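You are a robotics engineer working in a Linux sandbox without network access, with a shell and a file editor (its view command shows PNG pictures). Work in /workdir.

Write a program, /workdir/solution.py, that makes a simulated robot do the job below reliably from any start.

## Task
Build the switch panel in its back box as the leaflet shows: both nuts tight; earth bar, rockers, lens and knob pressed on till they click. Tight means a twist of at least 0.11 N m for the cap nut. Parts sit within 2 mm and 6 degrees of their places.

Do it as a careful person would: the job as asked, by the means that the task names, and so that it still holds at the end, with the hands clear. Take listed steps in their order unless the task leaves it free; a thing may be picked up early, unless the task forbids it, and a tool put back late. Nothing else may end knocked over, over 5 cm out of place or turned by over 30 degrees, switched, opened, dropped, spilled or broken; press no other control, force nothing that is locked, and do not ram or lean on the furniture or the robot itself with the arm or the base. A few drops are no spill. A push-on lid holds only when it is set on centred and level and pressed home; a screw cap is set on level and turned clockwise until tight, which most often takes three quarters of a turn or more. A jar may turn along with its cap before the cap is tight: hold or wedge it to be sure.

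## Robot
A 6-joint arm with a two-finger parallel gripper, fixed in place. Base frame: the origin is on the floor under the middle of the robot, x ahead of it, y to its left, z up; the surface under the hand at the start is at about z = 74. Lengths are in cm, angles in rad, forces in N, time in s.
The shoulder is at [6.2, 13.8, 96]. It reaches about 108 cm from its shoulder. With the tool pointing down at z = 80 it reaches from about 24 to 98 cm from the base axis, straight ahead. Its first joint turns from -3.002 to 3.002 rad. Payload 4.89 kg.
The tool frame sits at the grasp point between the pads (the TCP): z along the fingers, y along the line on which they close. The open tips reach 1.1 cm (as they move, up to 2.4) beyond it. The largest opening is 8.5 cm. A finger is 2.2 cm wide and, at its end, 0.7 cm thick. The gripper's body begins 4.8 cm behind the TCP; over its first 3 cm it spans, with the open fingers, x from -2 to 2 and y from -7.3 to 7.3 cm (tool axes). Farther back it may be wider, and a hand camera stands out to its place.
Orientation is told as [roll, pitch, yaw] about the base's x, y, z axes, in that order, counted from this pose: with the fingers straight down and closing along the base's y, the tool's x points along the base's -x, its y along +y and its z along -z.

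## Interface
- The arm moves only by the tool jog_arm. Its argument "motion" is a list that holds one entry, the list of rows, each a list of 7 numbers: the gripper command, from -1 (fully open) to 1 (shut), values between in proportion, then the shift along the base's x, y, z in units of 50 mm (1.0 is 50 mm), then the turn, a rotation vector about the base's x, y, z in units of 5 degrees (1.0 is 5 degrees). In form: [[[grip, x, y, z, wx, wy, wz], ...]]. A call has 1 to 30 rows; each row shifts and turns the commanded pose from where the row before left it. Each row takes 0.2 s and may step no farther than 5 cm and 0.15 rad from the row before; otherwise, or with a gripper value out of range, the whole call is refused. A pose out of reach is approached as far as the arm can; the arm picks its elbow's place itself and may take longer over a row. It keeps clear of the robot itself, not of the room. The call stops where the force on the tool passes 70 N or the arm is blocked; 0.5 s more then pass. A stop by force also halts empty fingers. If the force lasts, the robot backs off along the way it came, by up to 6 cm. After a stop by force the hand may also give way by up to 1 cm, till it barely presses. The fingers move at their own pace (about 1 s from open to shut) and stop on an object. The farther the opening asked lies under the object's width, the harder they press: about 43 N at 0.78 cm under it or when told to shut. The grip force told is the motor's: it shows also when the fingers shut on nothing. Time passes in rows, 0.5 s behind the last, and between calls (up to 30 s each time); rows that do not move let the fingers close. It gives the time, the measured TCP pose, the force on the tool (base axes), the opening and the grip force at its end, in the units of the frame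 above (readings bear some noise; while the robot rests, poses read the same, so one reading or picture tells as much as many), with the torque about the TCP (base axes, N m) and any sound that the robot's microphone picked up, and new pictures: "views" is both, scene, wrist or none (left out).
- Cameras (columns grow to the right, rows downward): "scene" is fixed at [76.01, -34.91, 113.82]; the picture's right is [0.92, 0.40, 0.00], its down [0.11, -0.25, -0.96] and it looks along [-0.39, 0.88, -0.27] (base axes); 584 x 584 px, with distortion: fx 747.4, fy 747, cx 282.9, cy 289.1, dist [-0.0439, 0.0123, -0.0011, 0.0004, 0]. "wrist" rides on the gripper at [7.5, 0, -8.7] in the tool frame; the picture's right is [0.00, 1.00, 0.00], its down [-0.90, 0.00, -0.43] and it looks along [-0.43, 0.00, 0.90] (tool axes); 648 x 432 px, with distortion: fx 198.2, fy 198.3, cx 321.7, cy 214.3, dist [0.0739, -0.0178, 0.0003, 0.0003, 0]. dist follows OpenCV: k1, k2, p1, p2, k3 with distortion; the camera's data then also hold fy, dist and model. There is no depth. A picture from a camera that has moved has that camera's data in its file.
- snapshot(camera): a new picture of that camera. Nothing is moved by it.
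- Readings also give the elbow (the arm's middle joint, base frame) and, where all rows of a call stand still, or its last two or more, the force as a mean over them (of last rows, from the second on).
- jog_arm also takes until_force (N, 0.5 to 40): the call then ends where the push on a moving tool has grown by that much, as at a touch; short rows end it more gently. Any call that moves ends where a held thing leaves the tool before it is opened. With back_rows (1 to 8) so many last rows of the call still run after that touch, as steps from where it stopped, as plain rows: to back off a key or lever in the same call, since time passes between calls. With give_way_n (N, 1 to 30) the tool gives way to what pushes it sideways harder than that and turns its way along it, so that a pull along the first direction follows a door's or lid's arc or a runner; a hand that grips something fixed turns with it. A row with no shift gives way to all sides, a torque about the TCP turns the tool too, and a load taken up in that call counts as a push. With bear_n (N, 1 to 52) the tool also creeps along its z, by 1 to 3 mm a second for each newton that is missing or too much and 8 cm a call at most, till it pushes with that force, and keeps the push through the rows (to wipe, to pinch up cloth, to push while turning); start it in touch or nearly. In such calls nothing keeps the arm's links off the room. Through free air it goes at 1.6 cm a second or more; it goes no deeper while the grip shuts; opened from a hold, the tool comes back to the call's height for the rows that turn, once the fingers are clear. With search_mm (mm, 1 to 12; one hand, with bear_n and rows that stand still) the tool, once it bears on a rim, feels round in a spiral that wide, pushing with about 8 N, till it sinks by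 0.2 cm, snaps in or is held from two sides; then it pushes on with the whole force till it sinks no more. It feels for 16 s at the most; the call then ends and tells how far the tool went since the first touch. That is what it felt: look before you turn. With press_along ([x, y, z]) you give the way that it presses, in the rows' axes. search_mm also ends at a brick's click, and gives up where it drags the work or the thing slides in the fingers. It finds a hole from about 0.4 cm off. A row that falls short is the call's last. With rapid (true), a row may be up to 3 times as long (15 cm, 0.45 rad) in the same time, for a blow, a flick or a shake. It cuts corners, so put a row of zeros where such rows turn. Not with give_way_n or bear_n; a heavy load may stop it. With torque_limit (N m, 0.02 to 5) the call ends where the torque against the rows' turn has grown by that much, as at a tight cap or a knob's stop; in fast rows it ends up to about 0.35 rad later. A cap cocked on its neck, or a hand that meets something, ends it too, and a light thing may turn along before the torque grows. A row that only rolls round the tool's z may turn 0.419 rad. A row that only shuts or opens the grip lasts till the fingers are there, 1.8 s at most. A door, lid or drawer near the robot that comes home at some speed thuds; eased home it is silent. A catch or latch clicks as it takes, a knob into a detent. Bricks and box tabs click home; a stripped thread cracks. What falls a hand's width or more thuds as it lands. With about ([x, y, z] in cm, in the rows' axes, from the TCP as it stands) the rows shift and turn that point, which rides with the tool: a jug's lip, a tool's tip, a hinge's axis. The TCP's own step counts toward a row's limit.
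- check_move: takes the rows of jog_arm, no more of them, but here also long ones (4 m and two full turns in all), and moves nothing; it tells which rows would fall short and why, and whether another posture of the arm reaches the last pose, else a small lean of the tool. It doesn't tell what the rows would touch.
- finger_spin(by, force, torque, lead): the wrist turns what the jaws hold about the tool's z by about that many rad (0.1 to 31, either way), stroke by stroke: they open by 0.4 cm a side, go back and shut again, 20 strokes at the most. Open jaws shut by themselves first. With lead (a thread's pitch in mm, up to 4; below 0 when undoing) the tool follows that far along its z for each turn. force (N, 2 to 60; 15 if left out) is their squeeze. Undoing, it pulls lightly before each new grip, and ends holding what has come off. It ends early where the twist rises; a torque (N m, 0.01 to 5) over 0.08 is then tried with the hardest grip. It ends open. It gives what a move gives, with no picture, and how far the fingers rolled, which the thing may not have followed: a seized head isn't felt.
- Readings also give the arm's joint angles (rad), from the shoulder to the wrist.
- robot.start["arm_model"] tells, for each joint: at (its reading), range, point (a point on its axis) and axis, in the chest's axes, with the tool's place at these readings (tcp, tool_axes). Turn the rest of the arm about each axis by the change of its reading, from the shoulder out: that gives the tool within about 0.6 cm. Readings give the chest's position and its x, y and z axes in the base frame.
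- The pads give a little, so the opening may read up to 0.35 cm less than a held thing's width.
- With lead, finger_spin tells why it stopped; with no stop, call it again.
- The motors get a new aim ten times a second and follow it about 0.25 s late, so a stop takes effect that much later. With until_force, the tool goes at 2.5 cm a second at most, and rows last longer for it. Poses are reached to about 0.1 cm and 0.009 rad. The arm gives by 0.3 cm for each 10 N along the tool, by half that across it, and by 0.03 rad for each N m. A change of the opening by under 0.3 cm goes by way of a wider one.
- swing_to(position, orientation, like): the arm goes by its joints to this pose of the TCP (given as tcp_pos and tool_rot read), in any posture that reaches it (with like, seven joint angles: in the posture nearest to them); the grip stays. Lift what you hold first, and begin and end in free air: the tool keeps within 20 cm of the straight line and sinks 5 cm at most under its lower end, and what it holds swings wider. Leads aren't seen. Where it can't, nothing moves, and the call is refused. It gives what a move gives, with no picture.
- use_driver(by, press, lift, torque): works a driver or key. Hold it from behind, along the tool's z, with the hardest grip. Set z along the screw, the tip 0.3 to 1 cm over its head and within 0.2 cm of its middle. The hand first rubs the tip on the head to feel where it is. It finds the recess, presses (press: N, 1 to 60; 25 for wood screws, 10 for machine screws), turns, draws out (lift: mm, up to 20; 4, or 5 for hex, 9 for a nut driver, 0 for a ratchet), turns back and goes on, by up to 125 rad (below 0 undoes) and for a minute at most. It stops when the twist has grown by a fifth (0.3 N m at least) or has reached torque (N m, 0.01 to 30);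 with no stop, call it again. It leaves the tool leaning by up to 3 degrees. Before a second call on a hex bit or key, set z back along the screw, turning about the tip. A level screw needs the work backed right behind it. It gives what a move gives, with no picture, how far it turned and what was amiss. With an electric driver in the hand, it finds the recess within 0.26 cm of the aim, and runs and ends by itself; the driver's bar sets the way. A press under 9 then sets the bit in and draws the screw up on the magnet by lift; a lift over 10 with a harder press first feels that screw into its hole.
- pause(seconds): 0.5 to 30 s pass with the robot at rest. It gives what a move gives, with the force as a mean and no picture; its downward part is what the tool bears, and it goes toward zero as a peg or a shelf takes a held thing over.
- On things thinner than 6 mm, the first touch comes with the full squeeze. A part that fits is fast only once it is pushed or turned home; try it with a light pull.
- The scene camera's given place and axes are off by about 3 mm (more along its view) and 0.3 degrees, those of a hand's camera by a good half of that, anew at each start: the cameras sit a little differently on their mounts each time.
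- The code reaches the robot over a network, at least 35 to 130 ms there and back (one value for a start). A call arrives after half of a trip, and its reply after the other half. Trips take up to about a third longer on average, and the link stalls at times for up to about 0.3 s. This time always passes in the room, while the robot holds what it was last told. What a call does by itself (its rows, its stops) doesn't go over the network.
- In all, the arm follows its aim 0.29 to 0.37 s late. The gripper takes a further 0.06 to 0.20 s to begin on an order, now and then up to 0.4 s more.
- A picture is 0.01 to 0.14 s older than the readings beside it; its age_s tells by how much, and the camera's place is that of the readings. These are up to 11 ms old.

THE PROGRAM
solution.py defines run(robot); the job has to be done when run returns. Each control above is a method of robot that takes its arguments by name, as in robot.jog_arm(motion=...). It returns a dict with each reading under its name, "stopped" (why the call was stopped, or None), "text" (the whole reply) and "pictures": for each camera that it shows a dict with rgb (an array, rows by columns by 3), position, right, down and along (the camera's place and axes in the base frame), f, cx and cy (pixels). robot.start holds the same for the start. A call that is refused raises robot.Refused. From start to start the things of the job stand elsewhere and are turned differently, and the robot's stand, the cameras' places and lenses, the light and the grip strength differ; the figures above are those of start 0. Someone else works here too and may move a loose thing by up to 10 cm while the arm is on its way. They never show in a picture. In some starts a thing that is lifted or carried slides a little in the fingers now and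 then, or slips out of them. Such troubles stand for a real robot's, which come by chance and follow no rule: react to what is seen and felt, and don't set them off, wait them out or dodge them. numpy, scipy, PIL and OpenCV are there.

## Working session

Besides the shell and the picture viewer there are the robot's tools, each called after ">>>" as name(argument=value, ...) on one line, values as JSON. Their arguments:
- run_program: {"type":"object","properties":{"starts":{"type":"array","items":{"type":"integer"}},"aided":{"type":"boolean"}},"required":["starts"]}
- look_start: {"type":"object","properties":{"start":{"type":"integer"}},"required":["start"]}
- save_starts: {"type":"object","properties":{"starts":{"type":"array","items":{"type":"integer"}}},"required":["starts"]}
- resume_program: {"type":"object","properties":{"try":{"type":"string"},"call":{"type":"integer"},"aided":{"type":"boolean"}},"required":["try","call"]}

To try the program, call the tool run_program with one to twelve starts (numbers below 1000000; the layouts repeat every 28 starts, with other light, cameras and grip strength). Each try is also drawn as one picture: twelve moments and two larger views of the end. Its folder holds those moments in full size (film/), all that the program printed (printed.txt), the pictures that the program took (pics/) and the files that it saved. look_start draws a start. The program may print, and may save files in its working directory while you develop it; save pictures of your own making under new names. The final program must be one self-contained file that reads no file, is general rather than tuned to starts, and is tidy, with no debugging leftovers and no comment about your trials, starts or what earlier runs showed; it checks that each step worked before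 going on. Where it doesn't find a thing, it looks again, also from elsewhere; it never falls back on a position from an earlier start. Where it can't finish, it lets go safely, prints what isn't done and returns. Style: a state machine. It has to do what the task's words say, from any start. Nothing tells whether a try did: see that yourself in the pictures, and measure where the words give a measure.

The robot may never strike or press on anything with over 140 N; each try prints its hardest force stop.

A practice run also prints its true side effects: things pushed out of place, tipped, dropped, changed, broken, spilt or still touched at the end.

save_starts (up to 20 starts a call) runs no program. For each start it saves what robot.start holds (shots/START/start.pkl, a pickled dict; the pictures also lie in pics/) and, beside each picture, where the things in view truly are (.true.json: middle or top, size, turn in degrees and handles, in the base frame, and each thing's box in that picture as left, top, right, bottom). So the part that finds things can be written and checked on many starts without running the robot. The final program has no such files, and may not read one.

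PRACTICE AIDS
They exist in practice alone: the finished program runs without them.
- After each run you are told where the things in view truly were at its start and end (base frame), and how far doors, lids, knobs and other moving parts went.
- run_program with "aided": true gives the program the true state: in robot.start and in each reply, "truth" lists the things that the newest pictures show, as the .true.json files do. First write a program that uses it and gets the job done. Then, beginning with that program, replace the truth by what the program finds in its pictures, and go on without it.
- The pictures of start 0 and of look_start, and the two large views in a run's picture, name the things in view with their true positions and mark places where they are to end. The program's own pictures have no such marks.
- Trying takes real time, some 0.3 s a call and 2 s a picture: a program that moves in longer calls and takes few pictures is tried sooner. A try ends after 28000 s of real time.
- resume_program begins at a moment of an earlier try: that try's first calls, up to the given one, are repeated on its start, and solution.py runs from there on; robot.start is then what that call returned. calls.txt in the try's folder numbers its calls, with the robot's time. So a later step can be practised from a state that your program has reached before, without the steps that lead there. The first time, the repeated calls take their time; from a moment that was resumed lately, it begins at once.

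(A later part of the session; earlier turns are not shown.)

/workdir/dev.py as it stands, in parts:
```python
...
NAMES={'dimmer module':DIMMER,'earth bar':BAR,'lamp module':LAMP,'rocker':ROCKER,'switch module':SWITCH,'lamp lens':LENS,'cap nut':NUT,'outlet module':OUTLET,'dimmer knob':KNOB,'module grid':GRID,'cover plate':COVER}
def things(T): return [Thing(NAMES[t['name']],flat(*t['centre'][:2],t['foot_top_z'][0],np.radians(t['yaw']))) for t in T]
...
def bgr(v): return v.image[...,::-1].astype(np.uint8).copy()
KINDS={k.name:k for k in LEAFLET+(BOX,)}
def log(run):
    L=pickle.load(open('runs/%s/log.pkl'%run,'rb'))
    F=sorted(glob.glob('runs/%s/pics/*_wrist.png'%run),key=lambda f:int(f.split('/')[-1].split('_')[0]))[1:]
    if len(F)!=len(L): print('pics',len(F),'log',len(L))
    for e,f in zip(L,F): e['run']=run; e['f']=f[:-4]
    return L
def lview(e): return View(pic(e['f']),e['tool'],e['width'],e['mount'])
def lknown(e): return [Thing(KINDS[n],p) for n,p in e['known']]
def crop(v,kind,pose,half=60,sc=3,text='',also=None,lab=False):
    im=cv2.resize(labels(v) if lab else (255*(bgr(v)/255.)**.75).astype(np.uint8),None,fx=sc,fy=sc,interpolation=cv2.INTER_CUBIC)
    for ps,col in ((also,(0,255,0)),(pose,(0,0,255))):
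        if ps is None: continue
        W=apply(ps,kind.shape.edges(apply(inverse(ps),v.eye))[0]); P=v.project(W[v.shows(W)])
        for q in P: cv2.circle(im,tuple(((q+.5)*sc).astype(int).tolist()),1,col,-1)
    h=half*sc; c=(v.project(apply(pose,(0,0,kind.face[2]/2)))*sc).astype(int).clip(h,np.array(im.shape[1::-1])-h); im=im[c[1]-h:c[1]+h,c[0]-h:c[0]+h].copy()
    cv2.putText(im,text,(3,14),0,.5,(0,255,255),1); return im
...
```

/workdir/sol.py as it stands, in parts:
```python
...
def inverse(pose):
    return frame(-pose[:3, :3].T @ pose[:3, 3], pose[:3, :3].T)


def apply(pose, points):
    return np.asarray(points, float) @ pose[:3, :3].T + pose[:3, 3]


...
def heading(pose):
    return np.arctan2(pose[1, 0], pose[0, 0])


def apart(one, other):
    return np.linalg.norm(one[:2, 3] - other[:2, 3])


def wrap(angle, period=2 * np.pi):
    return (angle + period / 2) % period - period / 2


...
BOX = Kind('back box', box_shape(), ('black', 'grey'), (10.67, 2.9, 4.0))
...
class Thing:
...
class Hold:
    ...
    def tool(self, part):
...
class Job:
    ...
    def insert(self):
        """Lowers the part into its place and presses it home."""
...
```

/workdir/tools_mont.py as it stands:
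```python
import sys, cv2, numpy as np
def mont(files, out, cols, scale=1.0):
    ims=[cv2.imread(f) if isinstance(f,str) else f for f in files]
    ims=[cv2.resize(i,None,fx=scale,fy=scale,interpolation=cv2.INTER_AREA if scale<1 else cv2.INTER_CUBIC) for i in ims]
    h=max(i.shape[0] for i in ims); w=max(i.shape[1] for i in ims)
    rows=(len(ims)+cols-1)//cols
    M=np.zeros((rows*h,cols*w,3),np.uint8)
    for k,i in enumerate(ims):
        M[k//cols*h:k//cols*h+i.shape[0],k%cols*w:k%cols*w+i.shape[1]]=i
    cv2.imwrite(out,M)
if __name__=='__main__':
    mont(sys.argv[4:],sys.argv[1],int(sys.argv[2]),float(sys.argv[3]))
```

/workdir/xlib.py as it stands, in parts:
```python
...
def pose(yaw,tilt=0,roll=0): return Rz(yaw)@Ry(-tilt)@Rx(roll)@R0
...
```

```bash
cd /workdir; grep -v "^ *$" runs/011_start46/printed.txt | cut -c1-170 | grep -v "^   over\|^   pressed" | head -190
```

```text
  [3] locate -> SURVEY
box [32.22 64.67 74.  ] -45.0 mount [-0.17 -0.15 -0.15] [-0.1  0.2  0.1] [('gri', 0.88), ('cov', 0.98), ('lam', 0.56), ('out', 0.79), ('swi', 0.85), ('swi', 0.78), ('swi'
  [23] survey -> CHOOSE
[23] t53 earth bar @[ 25.6 -11.4] fit 2.9
   held w1.28 [-0.08 -0.02  0.  ]  0.84
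   touch left 0.23 off [-0.03 -0.01] F[0.0, 0.6, -0.1]
   [37] None F[-3.6, 0.3, 9.5] w1.28 ['heard: snap']
   seat [0.27 0.04 0.85] [0. 0. 0.] 0.89
[41] t120 grid @[ -2.6 -10. ] fit 7.4
   held w5.80 [-0.03  0.03  0.  ]  0.63
   touch left 0.01 off [0.1  0.04] F[-0.3, 0.0, 1.0]
   seat [ 0.05  0.05 -0.02] [0. 0. 0.] 0.64
[58] t152 switch @[-28.1 -14.6] fit 5.4
   held w3.77 [0.   0.01 0.  ] [0. 0.71
   touch left 0.02 off [-0.08 -0.02] F[0.3, 0.5, -0.1]
   seat [0.18 0.01 0.51] [0. 0. 0.] 0.81
[75] t187 switch @[-19.1 -11.4] fit 5.4
   held w3.82 [-0.02 -0.05 -0.  ]  0.64
   touch left -0.00 off [0.01 0.07] F[0.3, 0.2, 0.7]
   seat [0.24 0.03 0.37] [0. 0. 0.] 0.62
[92] t220 switch @[-26.4   3.2] fit 5.4
   held w3.81 [-0.03 -0.04  0.  ]  0.7
   touch left -0.01 off [ 0.07 -0.03] F[0.4, -0.6, 0.9]
   seat [ 0.27 -0.    0.51] [0. 0. 0.] 0.6
[110] t255 outlet @[-37.6  -1. ] MOVE w2.5 tilt 0.26 4.1
  [118] grasp -> PARK
   [119] stopped in row 16: the held thing left the tool; the commanded pose is now the measured one F[0.1, -0.4, 2.2] w0.00 []
The outlet slipped out of the fingers.
  [120] park -> SEARCH
  [122] search -> CHOOSE
[122] t283 outlet @[-34.6  -2.9] fit 5.4
   held w3.80 [-0.11 -0.03 -0.  ]  0.89
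   touch left 0.21 off [ 0.04 -0.09] F[-0.3, 0.2, 1.4]
   [138] stopped in row 8: it sank and bears again, or is held from two sides; the commanded pose is now the measured o F[0.5, -0.6, 1.8] w3.80 []
   searched left 0.23 off [-0.16  0.01] F[0.5, -0.6, 1.8]
  [139] insert -> CARRY
   held w3.80 [-0.11 -0.04  0.  ]  0.89
   touch left 0.21 off [-0.05  0.03] F[-1.0, -0.1, 0.9]
   [145] stopped in row 8: it sank and bears again, or is held from two sides; the commanded pose is now the measured o F[1.6, -0.2, 0.5] w3.80 []
   searched left 0.21 off [-0.16 -0.09] F[1.6, -0.2, 0.5]
  [146] insert -> PARK
  [150] park -> CHOOSE
[150] t359 outlet @[ 6.2 -8.6] fit 5.4
   held w3.82 [-0.1  -0.04  0.  ]  0.81
   touch left 1.78 off [ 0.02 -0.02] F[0.1, 0.0, 0.5]
   [164] stopped in row 8: it sank and bears again, or is held from two sides; the commanded pose is now the measured o F[-0.5, -0.5, 2.1] w3.82 []
   searched left -0.06 off [-0.11 -0.16] F[-0.5, -0.5, 2.1]
   seat [ 0.08 -0.09  0.17] [0. 0. 0.] 0.76
[168] t393 dimmer @[-17.4  -3.5] fit 5.4
   held w3.81 [-0.05 -0.06  0.  ]  0.76
   touch left -0.03 off [-0.07  0.04] F[-0.1, -0.5, 0.4]
   seat [-0.13  0.08 -0.15] [0. 0. 0.] 0.74
[188] t432 lamp @[-19.4   6.7] fit 5.4
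   held w3.81 [-0.02 -0.04  0.  ]  0.86
   touch left 0.04 off [0.02 0.03] F[-0.5, 0.3, -0.5]
   seat [0.11 0.08 0.15] [0. 0. 0.] 0.78
[206] t466 cover @[-3.5  9.6] MOVE w0.9 tilt 0.00 2.5
  [214] grasp -> PARK
  [218] park -> CHOOSE
[218] t493 cover @[-19.1  -0.4] fit 7.4
   held w5.78 [ 0.02 -0.01  0.  ]  0.77
   touch left 0.03 off [-0.04 -0.  ] F[0.0, -0.7, 1.0]
   seat [-0.01  0.09  0.09] [0. 0. 0.] 0.95
[240] t535 cap nut @[22.7 -0. ] fit 3.1
   held w1.45 [ 0.02 -0.08  0.  ]  0.79
   touch left 0.49 off [-0.08  0.02] F[-0.5, -0.4, 0.0]
  [254] insert -> TIGHTEN
   spun 19.5 False left 0.21 off [ 0.09 -0.1 ] F[-0.6, -0.7, 0.7]
   spun 15.7 False left 0.00 off [ 0.03 -0.01] F[1.0, -0.4, -0.2]
   [257] it turns too hard, or the strokes slip, at about 0.14 N m F[-0.1, -0.3, 0.0] w2.30 []
   spun 3.5 False left -0.12 off [-0.03  0.09] F[-0.1, -0.3, 0.0]
   [258] it turns too hard, or the strokes slip, at about 0.15 N m F[0.3, -0.2, 0.2] w2.30 []
   spun 6.5 False left -0.15 off [0.14 0.12] F[0.3, -0.2, 0.2]
   spun 17.1 False left -0.22 off [ 0.09 -0.08] F[0.3, 0.1, 0.2]
   [260] the twist at the wrist rose to the torque asked for F[0.0, -1.0, 0.6] w2.27 []
   spun 6.3 True left -0.20 off [-0.1   0.06] F[0.0, -1.0, 0.6]
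  [260] tighten -> RELEASE
   seat [0.02 0.01 0.17] [0. 0. 0.] 0.66
[263] t902 cap nut @[ 14.4 -16.3] fit 3.1
   held w1.47 [ 0.04 -0.06 -0.  ]  0.78
   touch left 0.62 off [-0.03 -0.09] F[-0.5, -0.2, 0.1]
  [275] insert -> TIGHTEN
   spun 19.9 False left 0.54 off [-0.04 -0.02] F[-0.1, 0.5, -0.1]
   [277] the grip shut on nothing F[-0.1, 0.1, -0.5] w0.00 []
   spun 9.4 False left 0.87 off [-0.04 -0.13] F[-0.1, 0.1, -0.5]
   [278] the grip shut on nothing F[-0.2, -0.4, -0.2] w0.00 []
   spun 0.0 False left 0.85 off [-0.03 -0.15] F[-0.2, -0.4, -0.2]
   [279] the jaws are shut, and hold nothing F[0.4, -0.1, -0.5] w0.00 []
   spun 0.0 False left 0.85 off [-0.02 -0.15] F[0.4, -0.1, -0.5]
   [280] the jaws are shut, and hold nothing F[-0.6, 0.3, 0.0] w0.00 []
   spun 0.0 False left 0.85 off [-0.02 -0.15] F[-0.6, 0.3, 0.0]
   [281] the jaws are shut, and hold nothing F[-0.2, 0.0, -0.5] w0.00 []
   spun 0.0 False left 0.85 off [-0.02 -0.15] F[-0.2, 0.0, -0.5]
  [281] tighten -> RELEASE
   seat [-0.02  0.06  0.05] [0. 0. 0.] 0.75
[284] t1072 rocker @[21.5 10.9] fit 5.0
   held w3.42 [-0.   -0.11  0.  ]  0.9
   [297] stopped in row 9: the force on the tool changed by as much as was asked; the commanded pose now lies on the ro F[-0.3, -0.2, 0.5] w3.42 ['heard: snap']
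   touch left 0.02 off [-0.02  0.05] F[-0.3, -0.2, 0.5]
   seat [0.1  0.08 0.11] [0. 0. 0.] 1.0
[302] t1104 rocker @[29.  -2.9] fit 5.0
   held w3.41 [-0.07  0.06  0.  ]  0.55
   slid [-0.41  0.04  0.38] 0.55 0.92 left 1.35 off [0.17 0.04] F[-0.1, 0.8, 0.4]
  [312] carry -> PARK
  [316] park -> CHOOSE
[316] t1136 rocker @[-0.7 -8.5] fit 5.0
   held w3.40 [-0.11  0.01  0.  ]  0.35
   slid [ 0.16 -0.    0.36] 0.35 0.97 left 1.35 off [-0.06 -0.01] F[0.4, 0.7, 0.6]
  [326] carry -> PARK
  [330] park -> CHOOSE
[330] t1166 rocker @[-1.5 -8.5] fit 5.0
   held w3.43 [-0.11 -0.05  0.  ]  0.81
   [344] stopped in row 9: the force on the tool changed by as much as was asked; the commanded pose now lies on the ro F[0.2, 0.7, 0.9] w3.43 ['heard: snap']
   touch left 0.02 off [-0.01  0.02] F[0.2, 0.7, 0.9]
   seat [0.11 0.08 0.11] [0. 0. 0.] 0.98
[349] t1198 rocker @[34.6  1.2] fit 5.0
   held w3.40 [-0.11  0.22 -0.  ]  0.56
   slid [-0.4   0.07  0.33] 0.56 0.95 left 1.44 off [-0.09  0.07] F[-0.4, 0.5, -0.2]
  [360] carry -> PARK
  [364] park -> CHOOSE
[364] t1233 rocker @[ 1.6 -8.5] fit 5.0
   held w3.40 [-0.04 -0.02  0.  ]  0.41
   slid [0.7  0.08 0.47] 0.41 1.00 left 1.44 off [ 0.06 -0.04] F[0.3, -0.6, -0.4]
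  [374] carry -> PARK
  [378] park -> CHOOSE
[378] t1261 rocker @[  0.7 -11.4] fit 5.0
  [380] approach -> CHOOSE
[380] t1264 rocker @[  1.2 -11.3] fit 5.0
   held w3.40 [-0.    0.24  0.  ]  0.6
   slid [-0.27  0.04  0.32] 0.60 0.92 left 1.38 off [ 0.05 -0.06] F[0.3, 0.2, 0.3]
  [391] carry -> PARK
  [395] park -> CHOOSE
[395] t1295 rocker @[ 1.6 -8.6] fit 5.0
   held w3.43 [-0.15 -0.1   0.  ]  0.74
   slid [ 0.11 -0.01  0.28] 0.74 0.92 left 1.38 off [ 0.03 -0.04] F[-0.8, -0.1, -0.5]
  [405] carry -> PARK
  [409] park -> CHOOSE
[409] t1323 rocker @[-0.2 -9.9] fit 5.0
  [417] grasp -> APPROACH
   held w3.39 [0.3  0.11 0.  ] [0. 0.62
   slid [-0.4   0.03  0.03] 0.62 0.97 left 1.32 off [0.08 0.08] F[0.2, -0.6, 0.1]
  [427] carry -> PARK
  [431] park -> CHOOSE
[431] t1371 rocker @[ 1.8 -8.4] fit 5.0
   held w3.39 [ 0.25 -0.75 -0.  ]  0.44
   slid [0.02 0.01 0.14] 0.44 0.97 left 1.43 off [ 0.03 -0.13] F[0.2, -0.5, 1.8]
  [441] carry -> PARK
  [445] park -> CHOOSE
[445] t1401 rocker @[ 1.3 -8.6] fit 5.0
   held w3.38 [-0.06 -0.01  0.  ]  0.32
   slid [0.66 0.03 0.49] 0.32 1.00 left 1.36 off [0.04 0.01] F[-0.7, -0.1, 0.0]
  [455] carry -> PARK
  [459] park -> CHOOSE
[459] t1428 rocker @[  0.7 -11.3] fit 5.0
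  [466] grasp -> APPROACH
   held w3.40 [-0.07  0.31 -0.  ]  0.28
   slid [-0.48  0.   -0.51] 0.28 0.78 left 1.26 off [0.05 0.09] F[0.6, -0.6, -0.3]
  [476] carry -> PARK
  [480] park -> CHOOSE
[480] t1471 rocker @[1.8 8.6] fit 5.0
   held w3.40 [-0.03  0.18 -0.  ]  0.52
   slid [-0.37  0.03  0.39] 0.52 0.95 left 1.33 off [-0.04  0.07] F[-0.1, 0.2, 0.7]
  [490] carry -> PARK
  [494] park -> CHOOSE
[494] t1502 rocker @[ 1.6 -8.4] fit 5.0
   held w3.41 [-0.1  -0.06  0.  ]  0.38
   slid [0.65 0.01 0.45] 0.38 0.97 left 1.38 off [ 0.   -0.09] F[0.1, 0.3, 0.1]
  [504] carry -> PARK
  [508] park -> CHOOSE
[508] t1530 rocker @[ -0.8 -10. ] fit 5.0
   held w3.36 [0.1  0.08 0.  ] [0. 0.32
   slid [0.27 0.08 0.22] 0.35 0.97 left 1.35 off [-0.02 -0.06] F[0.1, -0.8, -0.1]
  [521] carry -> PARK
  [525] park -> CHOOSE
[525] t1570 rocker @[ 1.  -8.6] fit 5.0
   held w3.42 [-0.05 -0.08  0.  ]  0.52
   slid [-0.41  0.04  0.39] 0.52 1.00 left 1.43 off [-0.04  0.05] F[-0.2, 0.0, 0.1]
  [535] carry -> PARK
  [539] park -> CHOOSE
[539] t1598 rocker @[ 1.7 -8.5] fit 5.0
   held w3.42 [-0.04 -0.1   0.  ]  0.38
   slid [0.8  0.08 0.33] 0.38 0.94 left 1.41 off [0.11 0.05] F[0.1, -1.2, -0.7]
  [549] carry -> PARK
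  [553] park -> CHOOSE
  [553] choose -> GIVE_UP
Not done: rocker, knob, lens
  [553] give_up -> DONE
calls 553 real 1914 cpu 97
```

```bash
cd /workdir; cat >> dev.py <<'EOF'
def true_of(e,kind,near):
    T=[t for t in (e['truth'] or []) if NAMES.get(t['name']) is kind]
    return min(T,key=lambda t:np.linalg.norm(np.array(t['centre'])-near),default=None)
def tline(e,k,p):
    c=apply(p,(0,0,k.height/2)); t=true_of(e,k,c)
    if not t: return 'no truth'
    return 'true d%s yaw%+.0f tilt %s'%((p[:3,:3].T@(np.array(t['centre'])-c)).round(2),np.degrees(wrap(np.radians(t['yaw'])-heading(p),np.pi)),t['tilt'])
EOF
cat > tmp/t14.py <<'EOF'
import sys; sys.path.insert(0,'.')
from dev import *
L=log(sys.argv[1]); o=[]; a,b=int(sys.argv[2]),int(sys.argv[3])
for e in L:
    if e['state'] in('carry','gripped') and a<=e['n']<=b:
        v=lview(e); k=KINDS[e['part'][0]]; p=v.tool@e['held']
        print(e['n'],e['state'],k.name,tline(e,k,p),'w%.2f'%e['width'])
        o+=[crop(v,k,p,50,3,'%d'%e['n'])]
mont(o[:24],'tmp/m.png',6,1)
EOF
python3 tmp/t14.py 011_start46 110 400
```

```text
118 gripped outlet true d[-0.02  0.    0.03] yaw+1 tilt 0 w2.52
130 gripped outlet true d[-0.01  0.03  0.03] yaw-0 tilt 0 w3.80
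133 carry outlet true d[ 0.05 -0.01 -0.22] yaw-0 tilt 0 w3.80
141 carry outlet true d[ 0.02  0.02 -0.19] yaw+0 tilt 0 w3.80
158 gripped outlet true d[-0.01 -0.03  0.03] yaw+0 tilt 0 w3.82
160 carry outlet true d[-0.11 -0.01  0.08] yaw+0 tilt 0 w3.82
178 gripped dimmer true d[0.04 0.05 0.  ] yaw-0 tilt 0 w3.81
180 carry dimmer true d[ 0.    0.01 -0.02] yaw+0 tilt 0 w3.81
196 gripped lamp true d[ 0.06 -0.    0.05] yaw+0 tilt 0 w3.81
198 carry lamp true d[0.07 0.05 0.04] yaw-0 tilt 0 w3.81
214 gripped cover true d[ 0.09 -0.01 -0.  ] yaw-0 tilt 0 w0.92
228 gripped cover true d[-0.06 -0.    0.  ] yaw+0 tilt 0 w5.78
230 carry cover true d[-0.01 -0.01  0.  ] yaw+0 tilt 0 w5.78
248 gripped cap nut true d[-0.01 -0.05 -0.01] yaw-59 tilt 0 w1.45
250 carry cap nut true d[ 0.   -0.08  0.02] yaw-59 tilt 0 w1.45
271 gripped cap nut true d[ 0.06 -0.04 -0.01] yaw+12 tilt 1 w1.47
273 carry cap nut true d[ 0.03 -0.05  0.03] yaw+12 tilt 1 w1.47
292 gripped rocker true d[0.05 0.02 0.07] yaw+0 tilt 1 w3.42
294 carry rocker true d[ 0.01 -0.04  0.08] yaw+0 tilt 1 w3.42
310 gripped rocker true d[-0.03  0.06  0.07] yaw+0 tilt 0 w3.41
312 carry rocker true d[-0.04 -0.04  0.12] yaw-0 tilt 0 w3.41
324 gripped rocker true d[ 0.58 -0.02  0.07] yaw+0 tilt 1 w3.40
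326 carry rocker true d[ 0.52 -0.02  0.12] yaw-0 tilt 1 w3.40
338 gripped rocker true d[-0.03 -0.    0.07] yaw+0 tilt 0 w3.43
340 carry rocker true d[ 0.01 -0.01  0.08] yaw-0 tilt 1 w3.43
357 gripped rocker true d[-0.08  0.02  0.07] yaw+0 tilt 0 w3.40
360 carry rocker true d[-0.04  0.06  0.13] yaw+0 tilt 0 w3.40
372 gripped rocker true d[ 0.57 -0.05  0.07] yaw-0 tilt 0 w3.40
374 carry rocker true d[ 0.54 -0.04  0.13] yaw+0 tilt 0 w3.40
389 gripped rocker true d[0.1  0.02 0.07] yaw+1 tilt 0 w3.40
391 carry rocker true d[0.04 0.   0.09] yaw+0 tilt 0 w3.40
```

View /workdir/tmp/m.png

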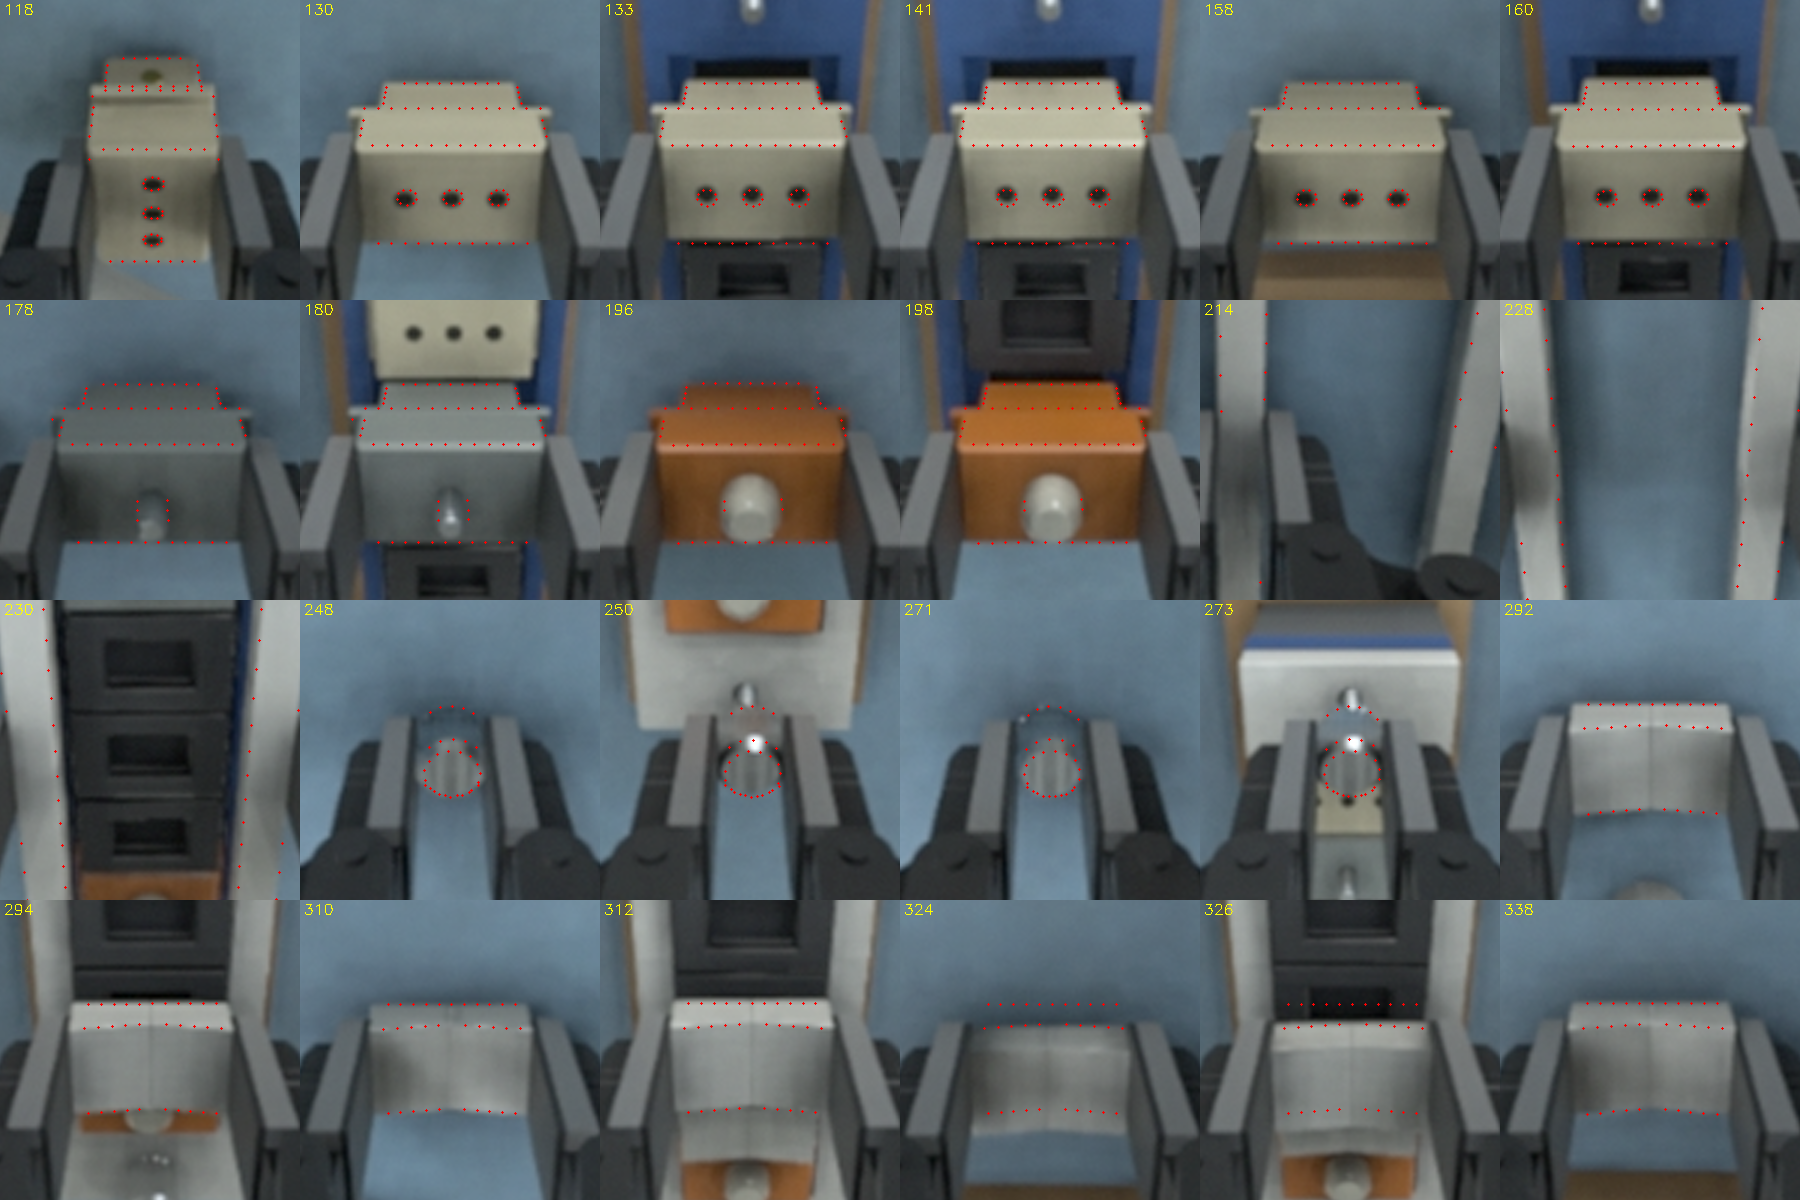

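```bash
cd /workdir; cat > tmp/t15.py <<'EOF'
import sys; sys.path.insert(0,'.')
from dev import *
for run in sys.argv[1:]:
    L=log(run); n=0
    for e in L:
        if e['state'] in('carry','gripped') and e['truth']:
            k=KINDS[e['part'][0]]; p=e['tool']@e['held']; c=apply(p,(0,0,k.height/2)); t=true_of(e,k,c)
            if not t: continue
            d=inverse(e['tool'])[:3,:3]@(np.array(t['centre'])-c)
            if e['state']=='gripped': d0=d; continue
            n+=1
            if np.linalg.norm(d-d0)>.13 or t['tilt']>1: print(run,e['n'],k.name,'slide(tool)',(d-d0).round(2),'tilt',t['tilt'])
    print(run,n,'carries')
EOF
python3 tmp/t15.py 011_start{32,34,46,51}; for s in 32 34 51; do echo == $s; grep -v "^ *$" runs/011_start$s/printed.txt | cut -c1-150 | grep -v "^   over\|^   pressed\|^   held\|^   seat\|touch left -*0.0\|heard: snap\|^box\|-> TIGHTEN\|tighten ->" | head -75; done
```

```text
011_start32 16 carries
011_start34 417 rocker slide(tool) [-0.03 -0.04  0.04] tilt 33
011_start34 24 carries
011_start46 133 outlet slide(tool) [-0.05 -0.04  0.25] tilt 0
011_start46 141 outlet slide(tool) [-0.03 -0.01  0.22] tilt 0
011_start46 427 rocker slide(tool) [ 0.03 -0.04  0.32] tilt 1
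011_start46 441 rocker slide(tool) [-0.02  0.03  0.33] tilt 3
011_start46 476 rocker slide(tool) [-0.01  0.08 -0.04] tilt 35
011_start46 30 carries
011_start51 10 carries
== 32
  [3] locate -> SURVEY
  [23] survey -> CHOOSE
[23] t53 knob @[54.5 -6.9] MOVE w2.0 tilt 0.00 3.6
  [26] approach -> CHOOSE
There is no room to take the earth bar.
  [26] choose -> SURVEY
  [39] survey -> CHOOSE
[39] t126 earth bar @[21.6  7.9] fit 2.9
   [56] stopped in row 11: the force on the tool changed by as much as was asked; the commanded pose now lies on the r F[0.0, 1.4, -1.1] w1.28 ['heard
[61] t200 grid @[  7.8 -10.4] fit 7.4
[79] t234 switch @[-11.8  10.8] fit 5.4
[98] t270 switch @[-19.5 -11.1] fit 5.4
[117] t307 switch @[ -7.5 -12.9] fit 5.4
[135] t343 outlet @[-31.5 -11.4] fit 5.4
[154] t380 dimmer @[-28.6  -3.7] fit 5.4
[175] t421 lamp @[-24.8  11.1] fit 5.4
[193] t456 cover @[ 3.7 10.1] fit 6.6
   touch left 1.28 off [0.05 0.03] F[-0.4, -0.4, -0.2]
[214] t490 cap nut @[19.2 -0.2] fit 3.1
   touch left 0.62 off [0.03 0.11] F[-0.3, -0.3, -0.9]
   spun 19.7 False left 0.56 off [-0.05  0.04] F[0.0, 0.2, 0.2]
   spun 15.7 False left 0.34 off [-0.12  0.03] F[-0.6, -0.3, 1.2]
   [230] the twist at the wrist rose to the torque asked for F[-0.3, -0.1, -0.4] w2.25 []
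   spun 7.0 True left 0.30 off [-0.1  -0.12] F[-0.3, -0.1, -0.4]
[233] t690 cap nut @[ 18.4 -17.7] fit 3.1
   touch left 0.62 off [-0.07  0.1 ] F[0.6, 0.6, -0.2]
   spun 16.8 False left 0.59 off [ 0.02 -0.17] F[0.6, -0.1, 0.7]
   spun 15.7 False left 0.46 off [ 0.  -0.1] F[-0.2, 1.0, 0.2]
   [250] the grip shut on nothing F[-0.7, 0.8, -0.1] w0.01 []
   spun 0.0 False left 0.88 off [-0.12 -0.05] F[-0.7, 0.8, -0.1]
   [251] the jaws are shut, and hold nothing F[-0.3, -0.4, -0.1] w0.01 []
   spun 0.0 False left 0.88 off [-0.12 -0.04] F[-0.3, -0.4, -0.1]
   [252] the jaws are shut, and hold nothing F[-0.2, -0.3, 0.8] w0.01 []
   spun 0.0 False left 0.88 off [-0.12 -0.04] F[-0.2, -0.3, 0.8]
   [253] the jaws are shut, and hold nothing F[-0.4, -0.7, 0.0] w0.01 []
   spun 0.0 False left 0.88 off [-0.12 -0.04] F[-0.4, -0.7, 0.0]
[256] t864 rocker @[ -1.9 -17.9] fit 5.0
   [270] stopped in row 8: the force on the tool changed by as much as was asked; the commanded pose now lies on the ro F[1.7, -1.8, -2.0] w3.39 ['hea
[275] t897 rocker @[33.3  1.1] fit 5.0
   [288] stopped in row 9: the force on the tool changed by as much as was asked; the commanded pose now lies on the ro F[0.5, -2.4, -1.3] w3.41 ['hea
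[293] t931 rocker @[37.2 11.5] fit 5.0
   [307] stopped in row 9: the force on the tool changed by as much as was asked; the commanded pose now lies on the ro F[-1.7, 0.6, -1.6] w3.39 ['hea
[312] t966 knob @[22.9 22. ] MOVE w2.0 tilt -0.26 2.8
   crowded 0.17
  [321] grasp -> APPROACH
   crowded 0.15
  [331] grasp -> PARK
  [335] park -> CHOOSE
[335] t1019 knob @[25.8 21.9] fit 3.6
  [343] grasp -> APPROACH
  [348] grasp -> SURVEY
  [361] survey -> CHOOSE
[361] t1081 knob @[25.8 21.9] fit 3.6
   [378] stopped in row 15: the force on the tool changed by as much as was asked; the commanded pose now lies on the r F[0.5, 1.8, -0.4] w1.94 ['hear
[383] t1128 lens @[14.8  2.5] fit 3.4
   [401] stopped in row 13: the force on the tool changed by as much as was asked; the commanded pose now lies on the r F[0.2, 1.1, -1.3] w1.76 ['hear
  [406] choose -> INSPECT
  [408] inspect -> DONE
calls 408 real 1452 cpu 121
== 34
  [3] locate -> SURVEY
  [23] survey -> CHOOSE
[23] t54 earth bar @[34.4 13.8] MOVE w1.3 tilt 0.26 2.9
  [25] approach -> CHOOSE
[25] t90 earth bar @[41.8 16.6] MOVE w1.3 tilt 0.26 2.9
  [35] grasp -> PARK
  [39] park -> CHOOSE
[39] t120 earth bar @[36.2  2.4] fit 2.9
   [51] stopped in row 10: the force on the tool changed by as much as was asked; the commanded pose now lies on the r F[-0.4, -0.4, -2.7] w1.28 ['hea
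[56] t152 grid @[ -0.  -11.5] fit 7.4
[73] t184 switch @[-24.9  -8.8] fit 5.4
[93] t222 switch @[ -5.2 -18.4] fit 5.4
  [114] choose -> SURVEY
  [126] survey -> CHOOSE
[126] t292 switch @[-16.6  -8.3] fit 5.4
[145] t358 outlet @[-32.    5.2] MOVE w3.8 tilt 0.52 5.4
  [153] grasp -> PARK
  [157] park -> CHOOSE
[157] t385 outlet @[-22.2  -1.7] fit 5.4
[175] t419 dimmer @[-33.5  -9.2] fit 5.4
[193] t456 lamp @[-28.1  -2.3] fit 5.4
[211] t492 cover @[-3.2 10.1] fit 6.6
[230] t525 cap nut @[16.5 -1. ] fit 3.1
   touch left 0.50 off [-0.01  0.04] F[-0.4, 0.1, 0.1]
   spun 19.7 False left 0.25 off [-0.04  0.07] F[-0.6, 0.2, 0.6]
   spun 15.7 False left 0.03 off [-0.04  0.07] F[-0.2, -0.3, -0.2]
   [247] the twist at the wrist rose to the torque asked for F[0.3, 0.6, 0.1] w2.26 []
   spun 2.4 True left 0.02 off [-0.01  0.02] F[0.3, 0.6, 0.1]
[250] t703 cap nut @[27.9 -9.3] fit 3.1
   touch left 0.48 off [0.09 0.03] F[0.1, 0.3, 0.2]
   spun 16.9 False left 0.26 off [0.03 0.  ] F[-0.1, -0.2, 0.7]
   spun 15.7 False left 0.03 off [ 0.03 -0.08] F[0.7, -0.5, 0.2]
   [265] the twist at the wrist rose to the torque asked for F[-0.1, 0.2, -0.1] w2.26 []
   spun 5.5 True left -0.01 off [ 0.  -0.1] F[-0.1, 0.2, -0.1]
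[268] t885 rocker @[22.   8.5] fit 5.0
   slid [-0.32  0.02  0.39] 0.55 0.97 left 1.34 off [-0.1  -0.03] F[0.7, -0.4, 0.3]
  [278] carry -> PARK
  [282] park -> CHOOSE
[282] t916 rocker @[-3.7 -8.5] fit 5.0
   [294] stopped in row 8: the force on the tool changed by as much as was asked; the commanded pose now lies on the ro F[0.8, -0.3, -0.5] w3.41 ['hea
[299] t944 rocker @[ 18.  -13.6] fit 5.0
   slid [-0.2  -0.    0.26] 0.62 0.97 left 1.36 off [0.11 0.11] F[0.2, 0.6, -0.4]
  [309] carry -> PARK
  [313] park -> CHOOSE
[313] t973 rocker @[-1.  -8.4] fit 5.0
   slid [-0.19 -0.04  0.18] 0.60 1.00 left 1.38 off [ 0.04 -0.05] F[-0.5, -0.8, -0.4]
  [323] carry -> PARK
  [327] park -> CHOOSE
[327] t1003 rocker @[-1.1 -8.5] fit 5.0
   [340] stopped in row 9: the force on the tool changed by as much as was asked; the commanded pose now lies on the ro F[0.7, 0.1, 0.4] w3.38 ['heard
[345] t1032 rocker @[16.6 -8.4] fit 5.0
   slid [-0.32  0.07  0.34] 0.64 0.92 left 1.24 off [0.03 0.1 ] F[0.3, -0.6, 0.1]
  [358] carry -> PARK
  [362] park -> CHOOSE
[362] t1070 rocker @[ 1.6 -8.5] fit 5.0
   slid [-0.3   0.01  0.31] 0.59 0.97 left 1.50 off [-0.1   0.05] F[0.4, -0.4, -0.1]
  [372] carry -> PARK
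  [376] park -> CHOOSE
[376] t1100 rocker @[ 1.5 -8.4] fit 5.0
   slid [-0.32  0.04  0.38] 0.69 0.97 left 1.35 off [-0.11  0.01] F[-0.4, 0.1, -0.9]
  [386] carry -> PARK
  [390] park -> CHOOSE
[390] t1128 rocker @[ 1.5 -8.5] fit 5.0
   slid [0.79 0.05 0.34] 0.32 0.88 left 1.31 off [ 0.05 -0.02] F[0.0, 0.1, 0.4]
  [401] carry -> PARK
  [405] park -> CHOOSE
[405] t1157 rocker @[  0.5 -11.4] fit 5.0
   slid [-0.41 -0.03 -0.59] 0.29 0.85 left 1.44 off [ 0.11 -0.02] F[-0.4, -0.3, -0.3]
  [417] carry -> PARK
  [421] park -> CHOOSE
[421] t1188 rocker @[ 0.4 -9.9] fit 5.0
   [435] stopped in row 9: the force on the tool changed by as much as was asked; the commanded pose now lies on the ro F[0.1, -1.7, 0.2] w3.39 ['hear
[440] t1224 knob @[ 33.  -10.4] fit 3.6
   [452] stopped in row 14: the force on the tool changed by as much as was asked; the commanded pose now lies on the r F[1.3, -1.2, -2.4] w1.99 ['hea
[457] t1256 lens @[30.5  5.3] fit 3.4
== 51
  [3] locate -> SURVEY
  [23] survey -> CHOOSE
There is no room to take the earth bar.
  [23] choose -> SURVEY
  [35] survey -> CHOOSE
[35] t112 earth bar @[21.9  9.5] fit 2.9
   [51] stopped in row 12: the force on the tool changed by as much as was asked; the commanded pose now lies on the r F[-0.1, -0.4, -1.4] w1.29 ['hea
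[56] t183 grid @[-11.3 -15.1] fit 7.4
[75] t219 switch @[-18.6   1.7] fit 5.4
[94] t256 switch @[-27.6 -11.4] fit 5.4
[112] t291 switch @[-7.3 -6.7] fit 5.4
[130] t326 outlet @[-19.5  -6.2] fit 5.4
[151] t369 dimmer @[-36.6 -16. ] MOVE w2.5 tilt 0.00 4.1
  [161] grasp -> PARK
  [165] park -> CHOOSE
[165] t399 dimmer @[-35.2 -14.7] fit 5.4
   touch left 1.59 off [-0.01  0.07] F[0.2, 0.2, 0.3]
[183] t432 lamp @[-20.4  11.3] MOVE w3.8 tilt 0.26 5.4
  [192] grasp -> PARK
  [196] park -> CHOOSE
[196] t460 lamp @[-20.4   2.7] fit 5.4
[213] t490 cover @[-3.3 10.7] fit 6.6
[231] t524 cap nut @[ 8.8 -8. ] fit 3.1
   touch left 0.49 off [ 0.05 -0.04] F[0.4, 0.3, 0.0]
   spun 19.7 False left 0.28 off [ 0.   -0.03] F[0.2, 0.0, 0.4]
   spun 15.7 False left 0.10 off [ 0.09 -0.09] F[-0.8, -0.6, -0.6]
   [246] the twist at the wrist rose to the torque asked for F[-0.1, -0.5, -0.7] w2.30 []
   spun 2.4 True left 0.10 off [ 0.04 -0.  ] F[-0.1, -0.5, -0.7]
[249] t700 lens @[16.5  2. ] MOVE w1.8 tilt 0.00 3.4
  [256] grasp -> PARK
  [260] park -> CHOOSE
[260] t724 lens @[16.5  2. ] MOVE w1.8 tilt 0.00 3.4
  [268] grasp -> PARK
  [272] park -> CHOOSE
[272] t748 lens @[16.6  4.8] MOVE w1.8 tilt 0.00 3.4
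  [280] grasp -> PARK
  [284] park -> CHOOSE
There is no room to take the cap nut.
  [284] choose -> SURVEY
  [296] survey -> CHOOSE
There is no room to take the cap nut.
  [296] choose -> SURVEY
  [308] survey -> CHOOSE
There is no room to take the cap nut.
  [308] choose -> SURVEY
  [320] survey -> CHOOSE
There is no room to take the cap nut.
  [320] choose -> SURVEY
  [332] survey -> CHOOSE
There is no room to take the cap nut.
  [332] choose -> SURVEY
  [332] survey -> GIVE_UP
Not done: cap nut, rocker, rocker, rocker, knob, lens
  [332] give_up -> DONE
calls 332 real 1109 cpu 158
```

```bash
cd /workdir; cat > tmp/t16.py <<'EOF'
import sys; sys.path.insert(0,'.')
from dev import *
def survey_views(run):
    L=log(run); S=[e for e in L if e['state']=='survey'][:10]; m=L[-1]['mount']; V=[lview(e) for e in S+L[:1]]
    for v in V: v.pose=v.given@m
    T=[]
    for e in S[::-1]:
        for t in (e['truth'] or []):
            if t['name'] in NAMES and not any(np.hypot(*(np.array(t['centre'][:2])-o['centre'][:2]))<.5 for o in T): T.append(t)
    return L,V,L[-1]['box'],things(T)
if __name__=='__main__':
    o=[]
    for run in sys.argv[1:]:
        L,V,box,T=survey_views(run); o+=[(255*(bgr(v)/255.)**.7).astype(np.uint8) for v in V[:6]]
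        e=next(e for e in L if e['state']=='approach'); K=lknown(e)+[Thing(KINDS[e['part'][0]],e['part'][1])]
        print(run,'false:',[(k.kind.name,apply(inverse(box),k.pose[:3,3])[:2].round(1)) for k in K if k.kind is not BOX and min([apart(k.pose,t.pose) for t in T if t.kind is k.kind]+[9])>.7])
        print('missed:',[(t.kind.name,apply(inverse(box),t.pose[:3,3])[:2].round(1)) for t in T if min([apart(k.pose,t.pose) for k in K if t.kind is k.kind]+[9])>.7],len(T))
    mont(o[:12],'tmp/m.png',3,1)
EOF
python3 tmp/t16.py 011_start32 011_start51 011_start34 011_start46; grep "^box" runs/011_start{32,51,34}/printed.txt | cut -c1-420 | sed 's/.*\] \[(/[(/' | head -5
```

```text
011_start32 false: [('earth bar', array([52.4,  4.1])), ('knob', array([54.5, -6.9]))]
missed: [('earth bar', array([21.6,  8. ])), ('knob', array([22.9, 22. ]))] 16
011_start51 false: []
missed: [] 16
011_start34 false: []
missed: [('switch', array([-16.6,  -8.3]))] 16
011_start46 false: []
missed: [] 16
[('gri', 0.87), ('cov', 0.97), ('lam', 0.57), ('out', 0.7), ('swi', 0.84), ('swi', 0.84), ('swi', 0.75), ('dim', 0.72), ('ear', 0.38), ('roc', 0.87), ('roc', 0.84), ('roc', 0.81), ('len', 0.81), ('kno', 0.33), ('cap', 0.68), ('cap', 0.62)]
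[('gri', 0.9), ('cov', 0.98), ('lam', 0.65), ('out', 0.68), ('swi', 0.83), ('swi', 0.81), ('swi', 0.77), ('dim', 0.76), ('ear', 0.66), ('roc', 0.95), ('roc', 0.87), ('roc', 0.8), ('len', 0.81), ('kno', 0.47), ('cap', 0.78), ('cap', 0.66)]
[('len', 0.76), ('kno', 0.63)]
[('gri', 0.76), ('cov', 0.99), ('lam', 0.59), ('out', 0.62), ('swi', 0.75), ('swi', 0.68), ('swi', 0.67), ('dim', 0.71), ('ear', 0.36), ('roc', 0.84), ('roc', 0.83), ('roc', 0.72), ('len', 0.83), ('kno', 0.74), ('cap', 0.76), ('cap', 0.72)]
[('gri', 0.83), ('cov', 0.98), ('lam', 0.64), ('out', 0.64), ('swi', 0.74), ('swi', 0.74), ('swi', 0.71), ('dim', 0.72), ('ear', 0.61), ('roc', 0.92), ('roc', 0.81), ('roc', 0.81), ('len', 0.82), ('kno', 0.67), ('cap', 0.68), ('cap', 0.63)]
```

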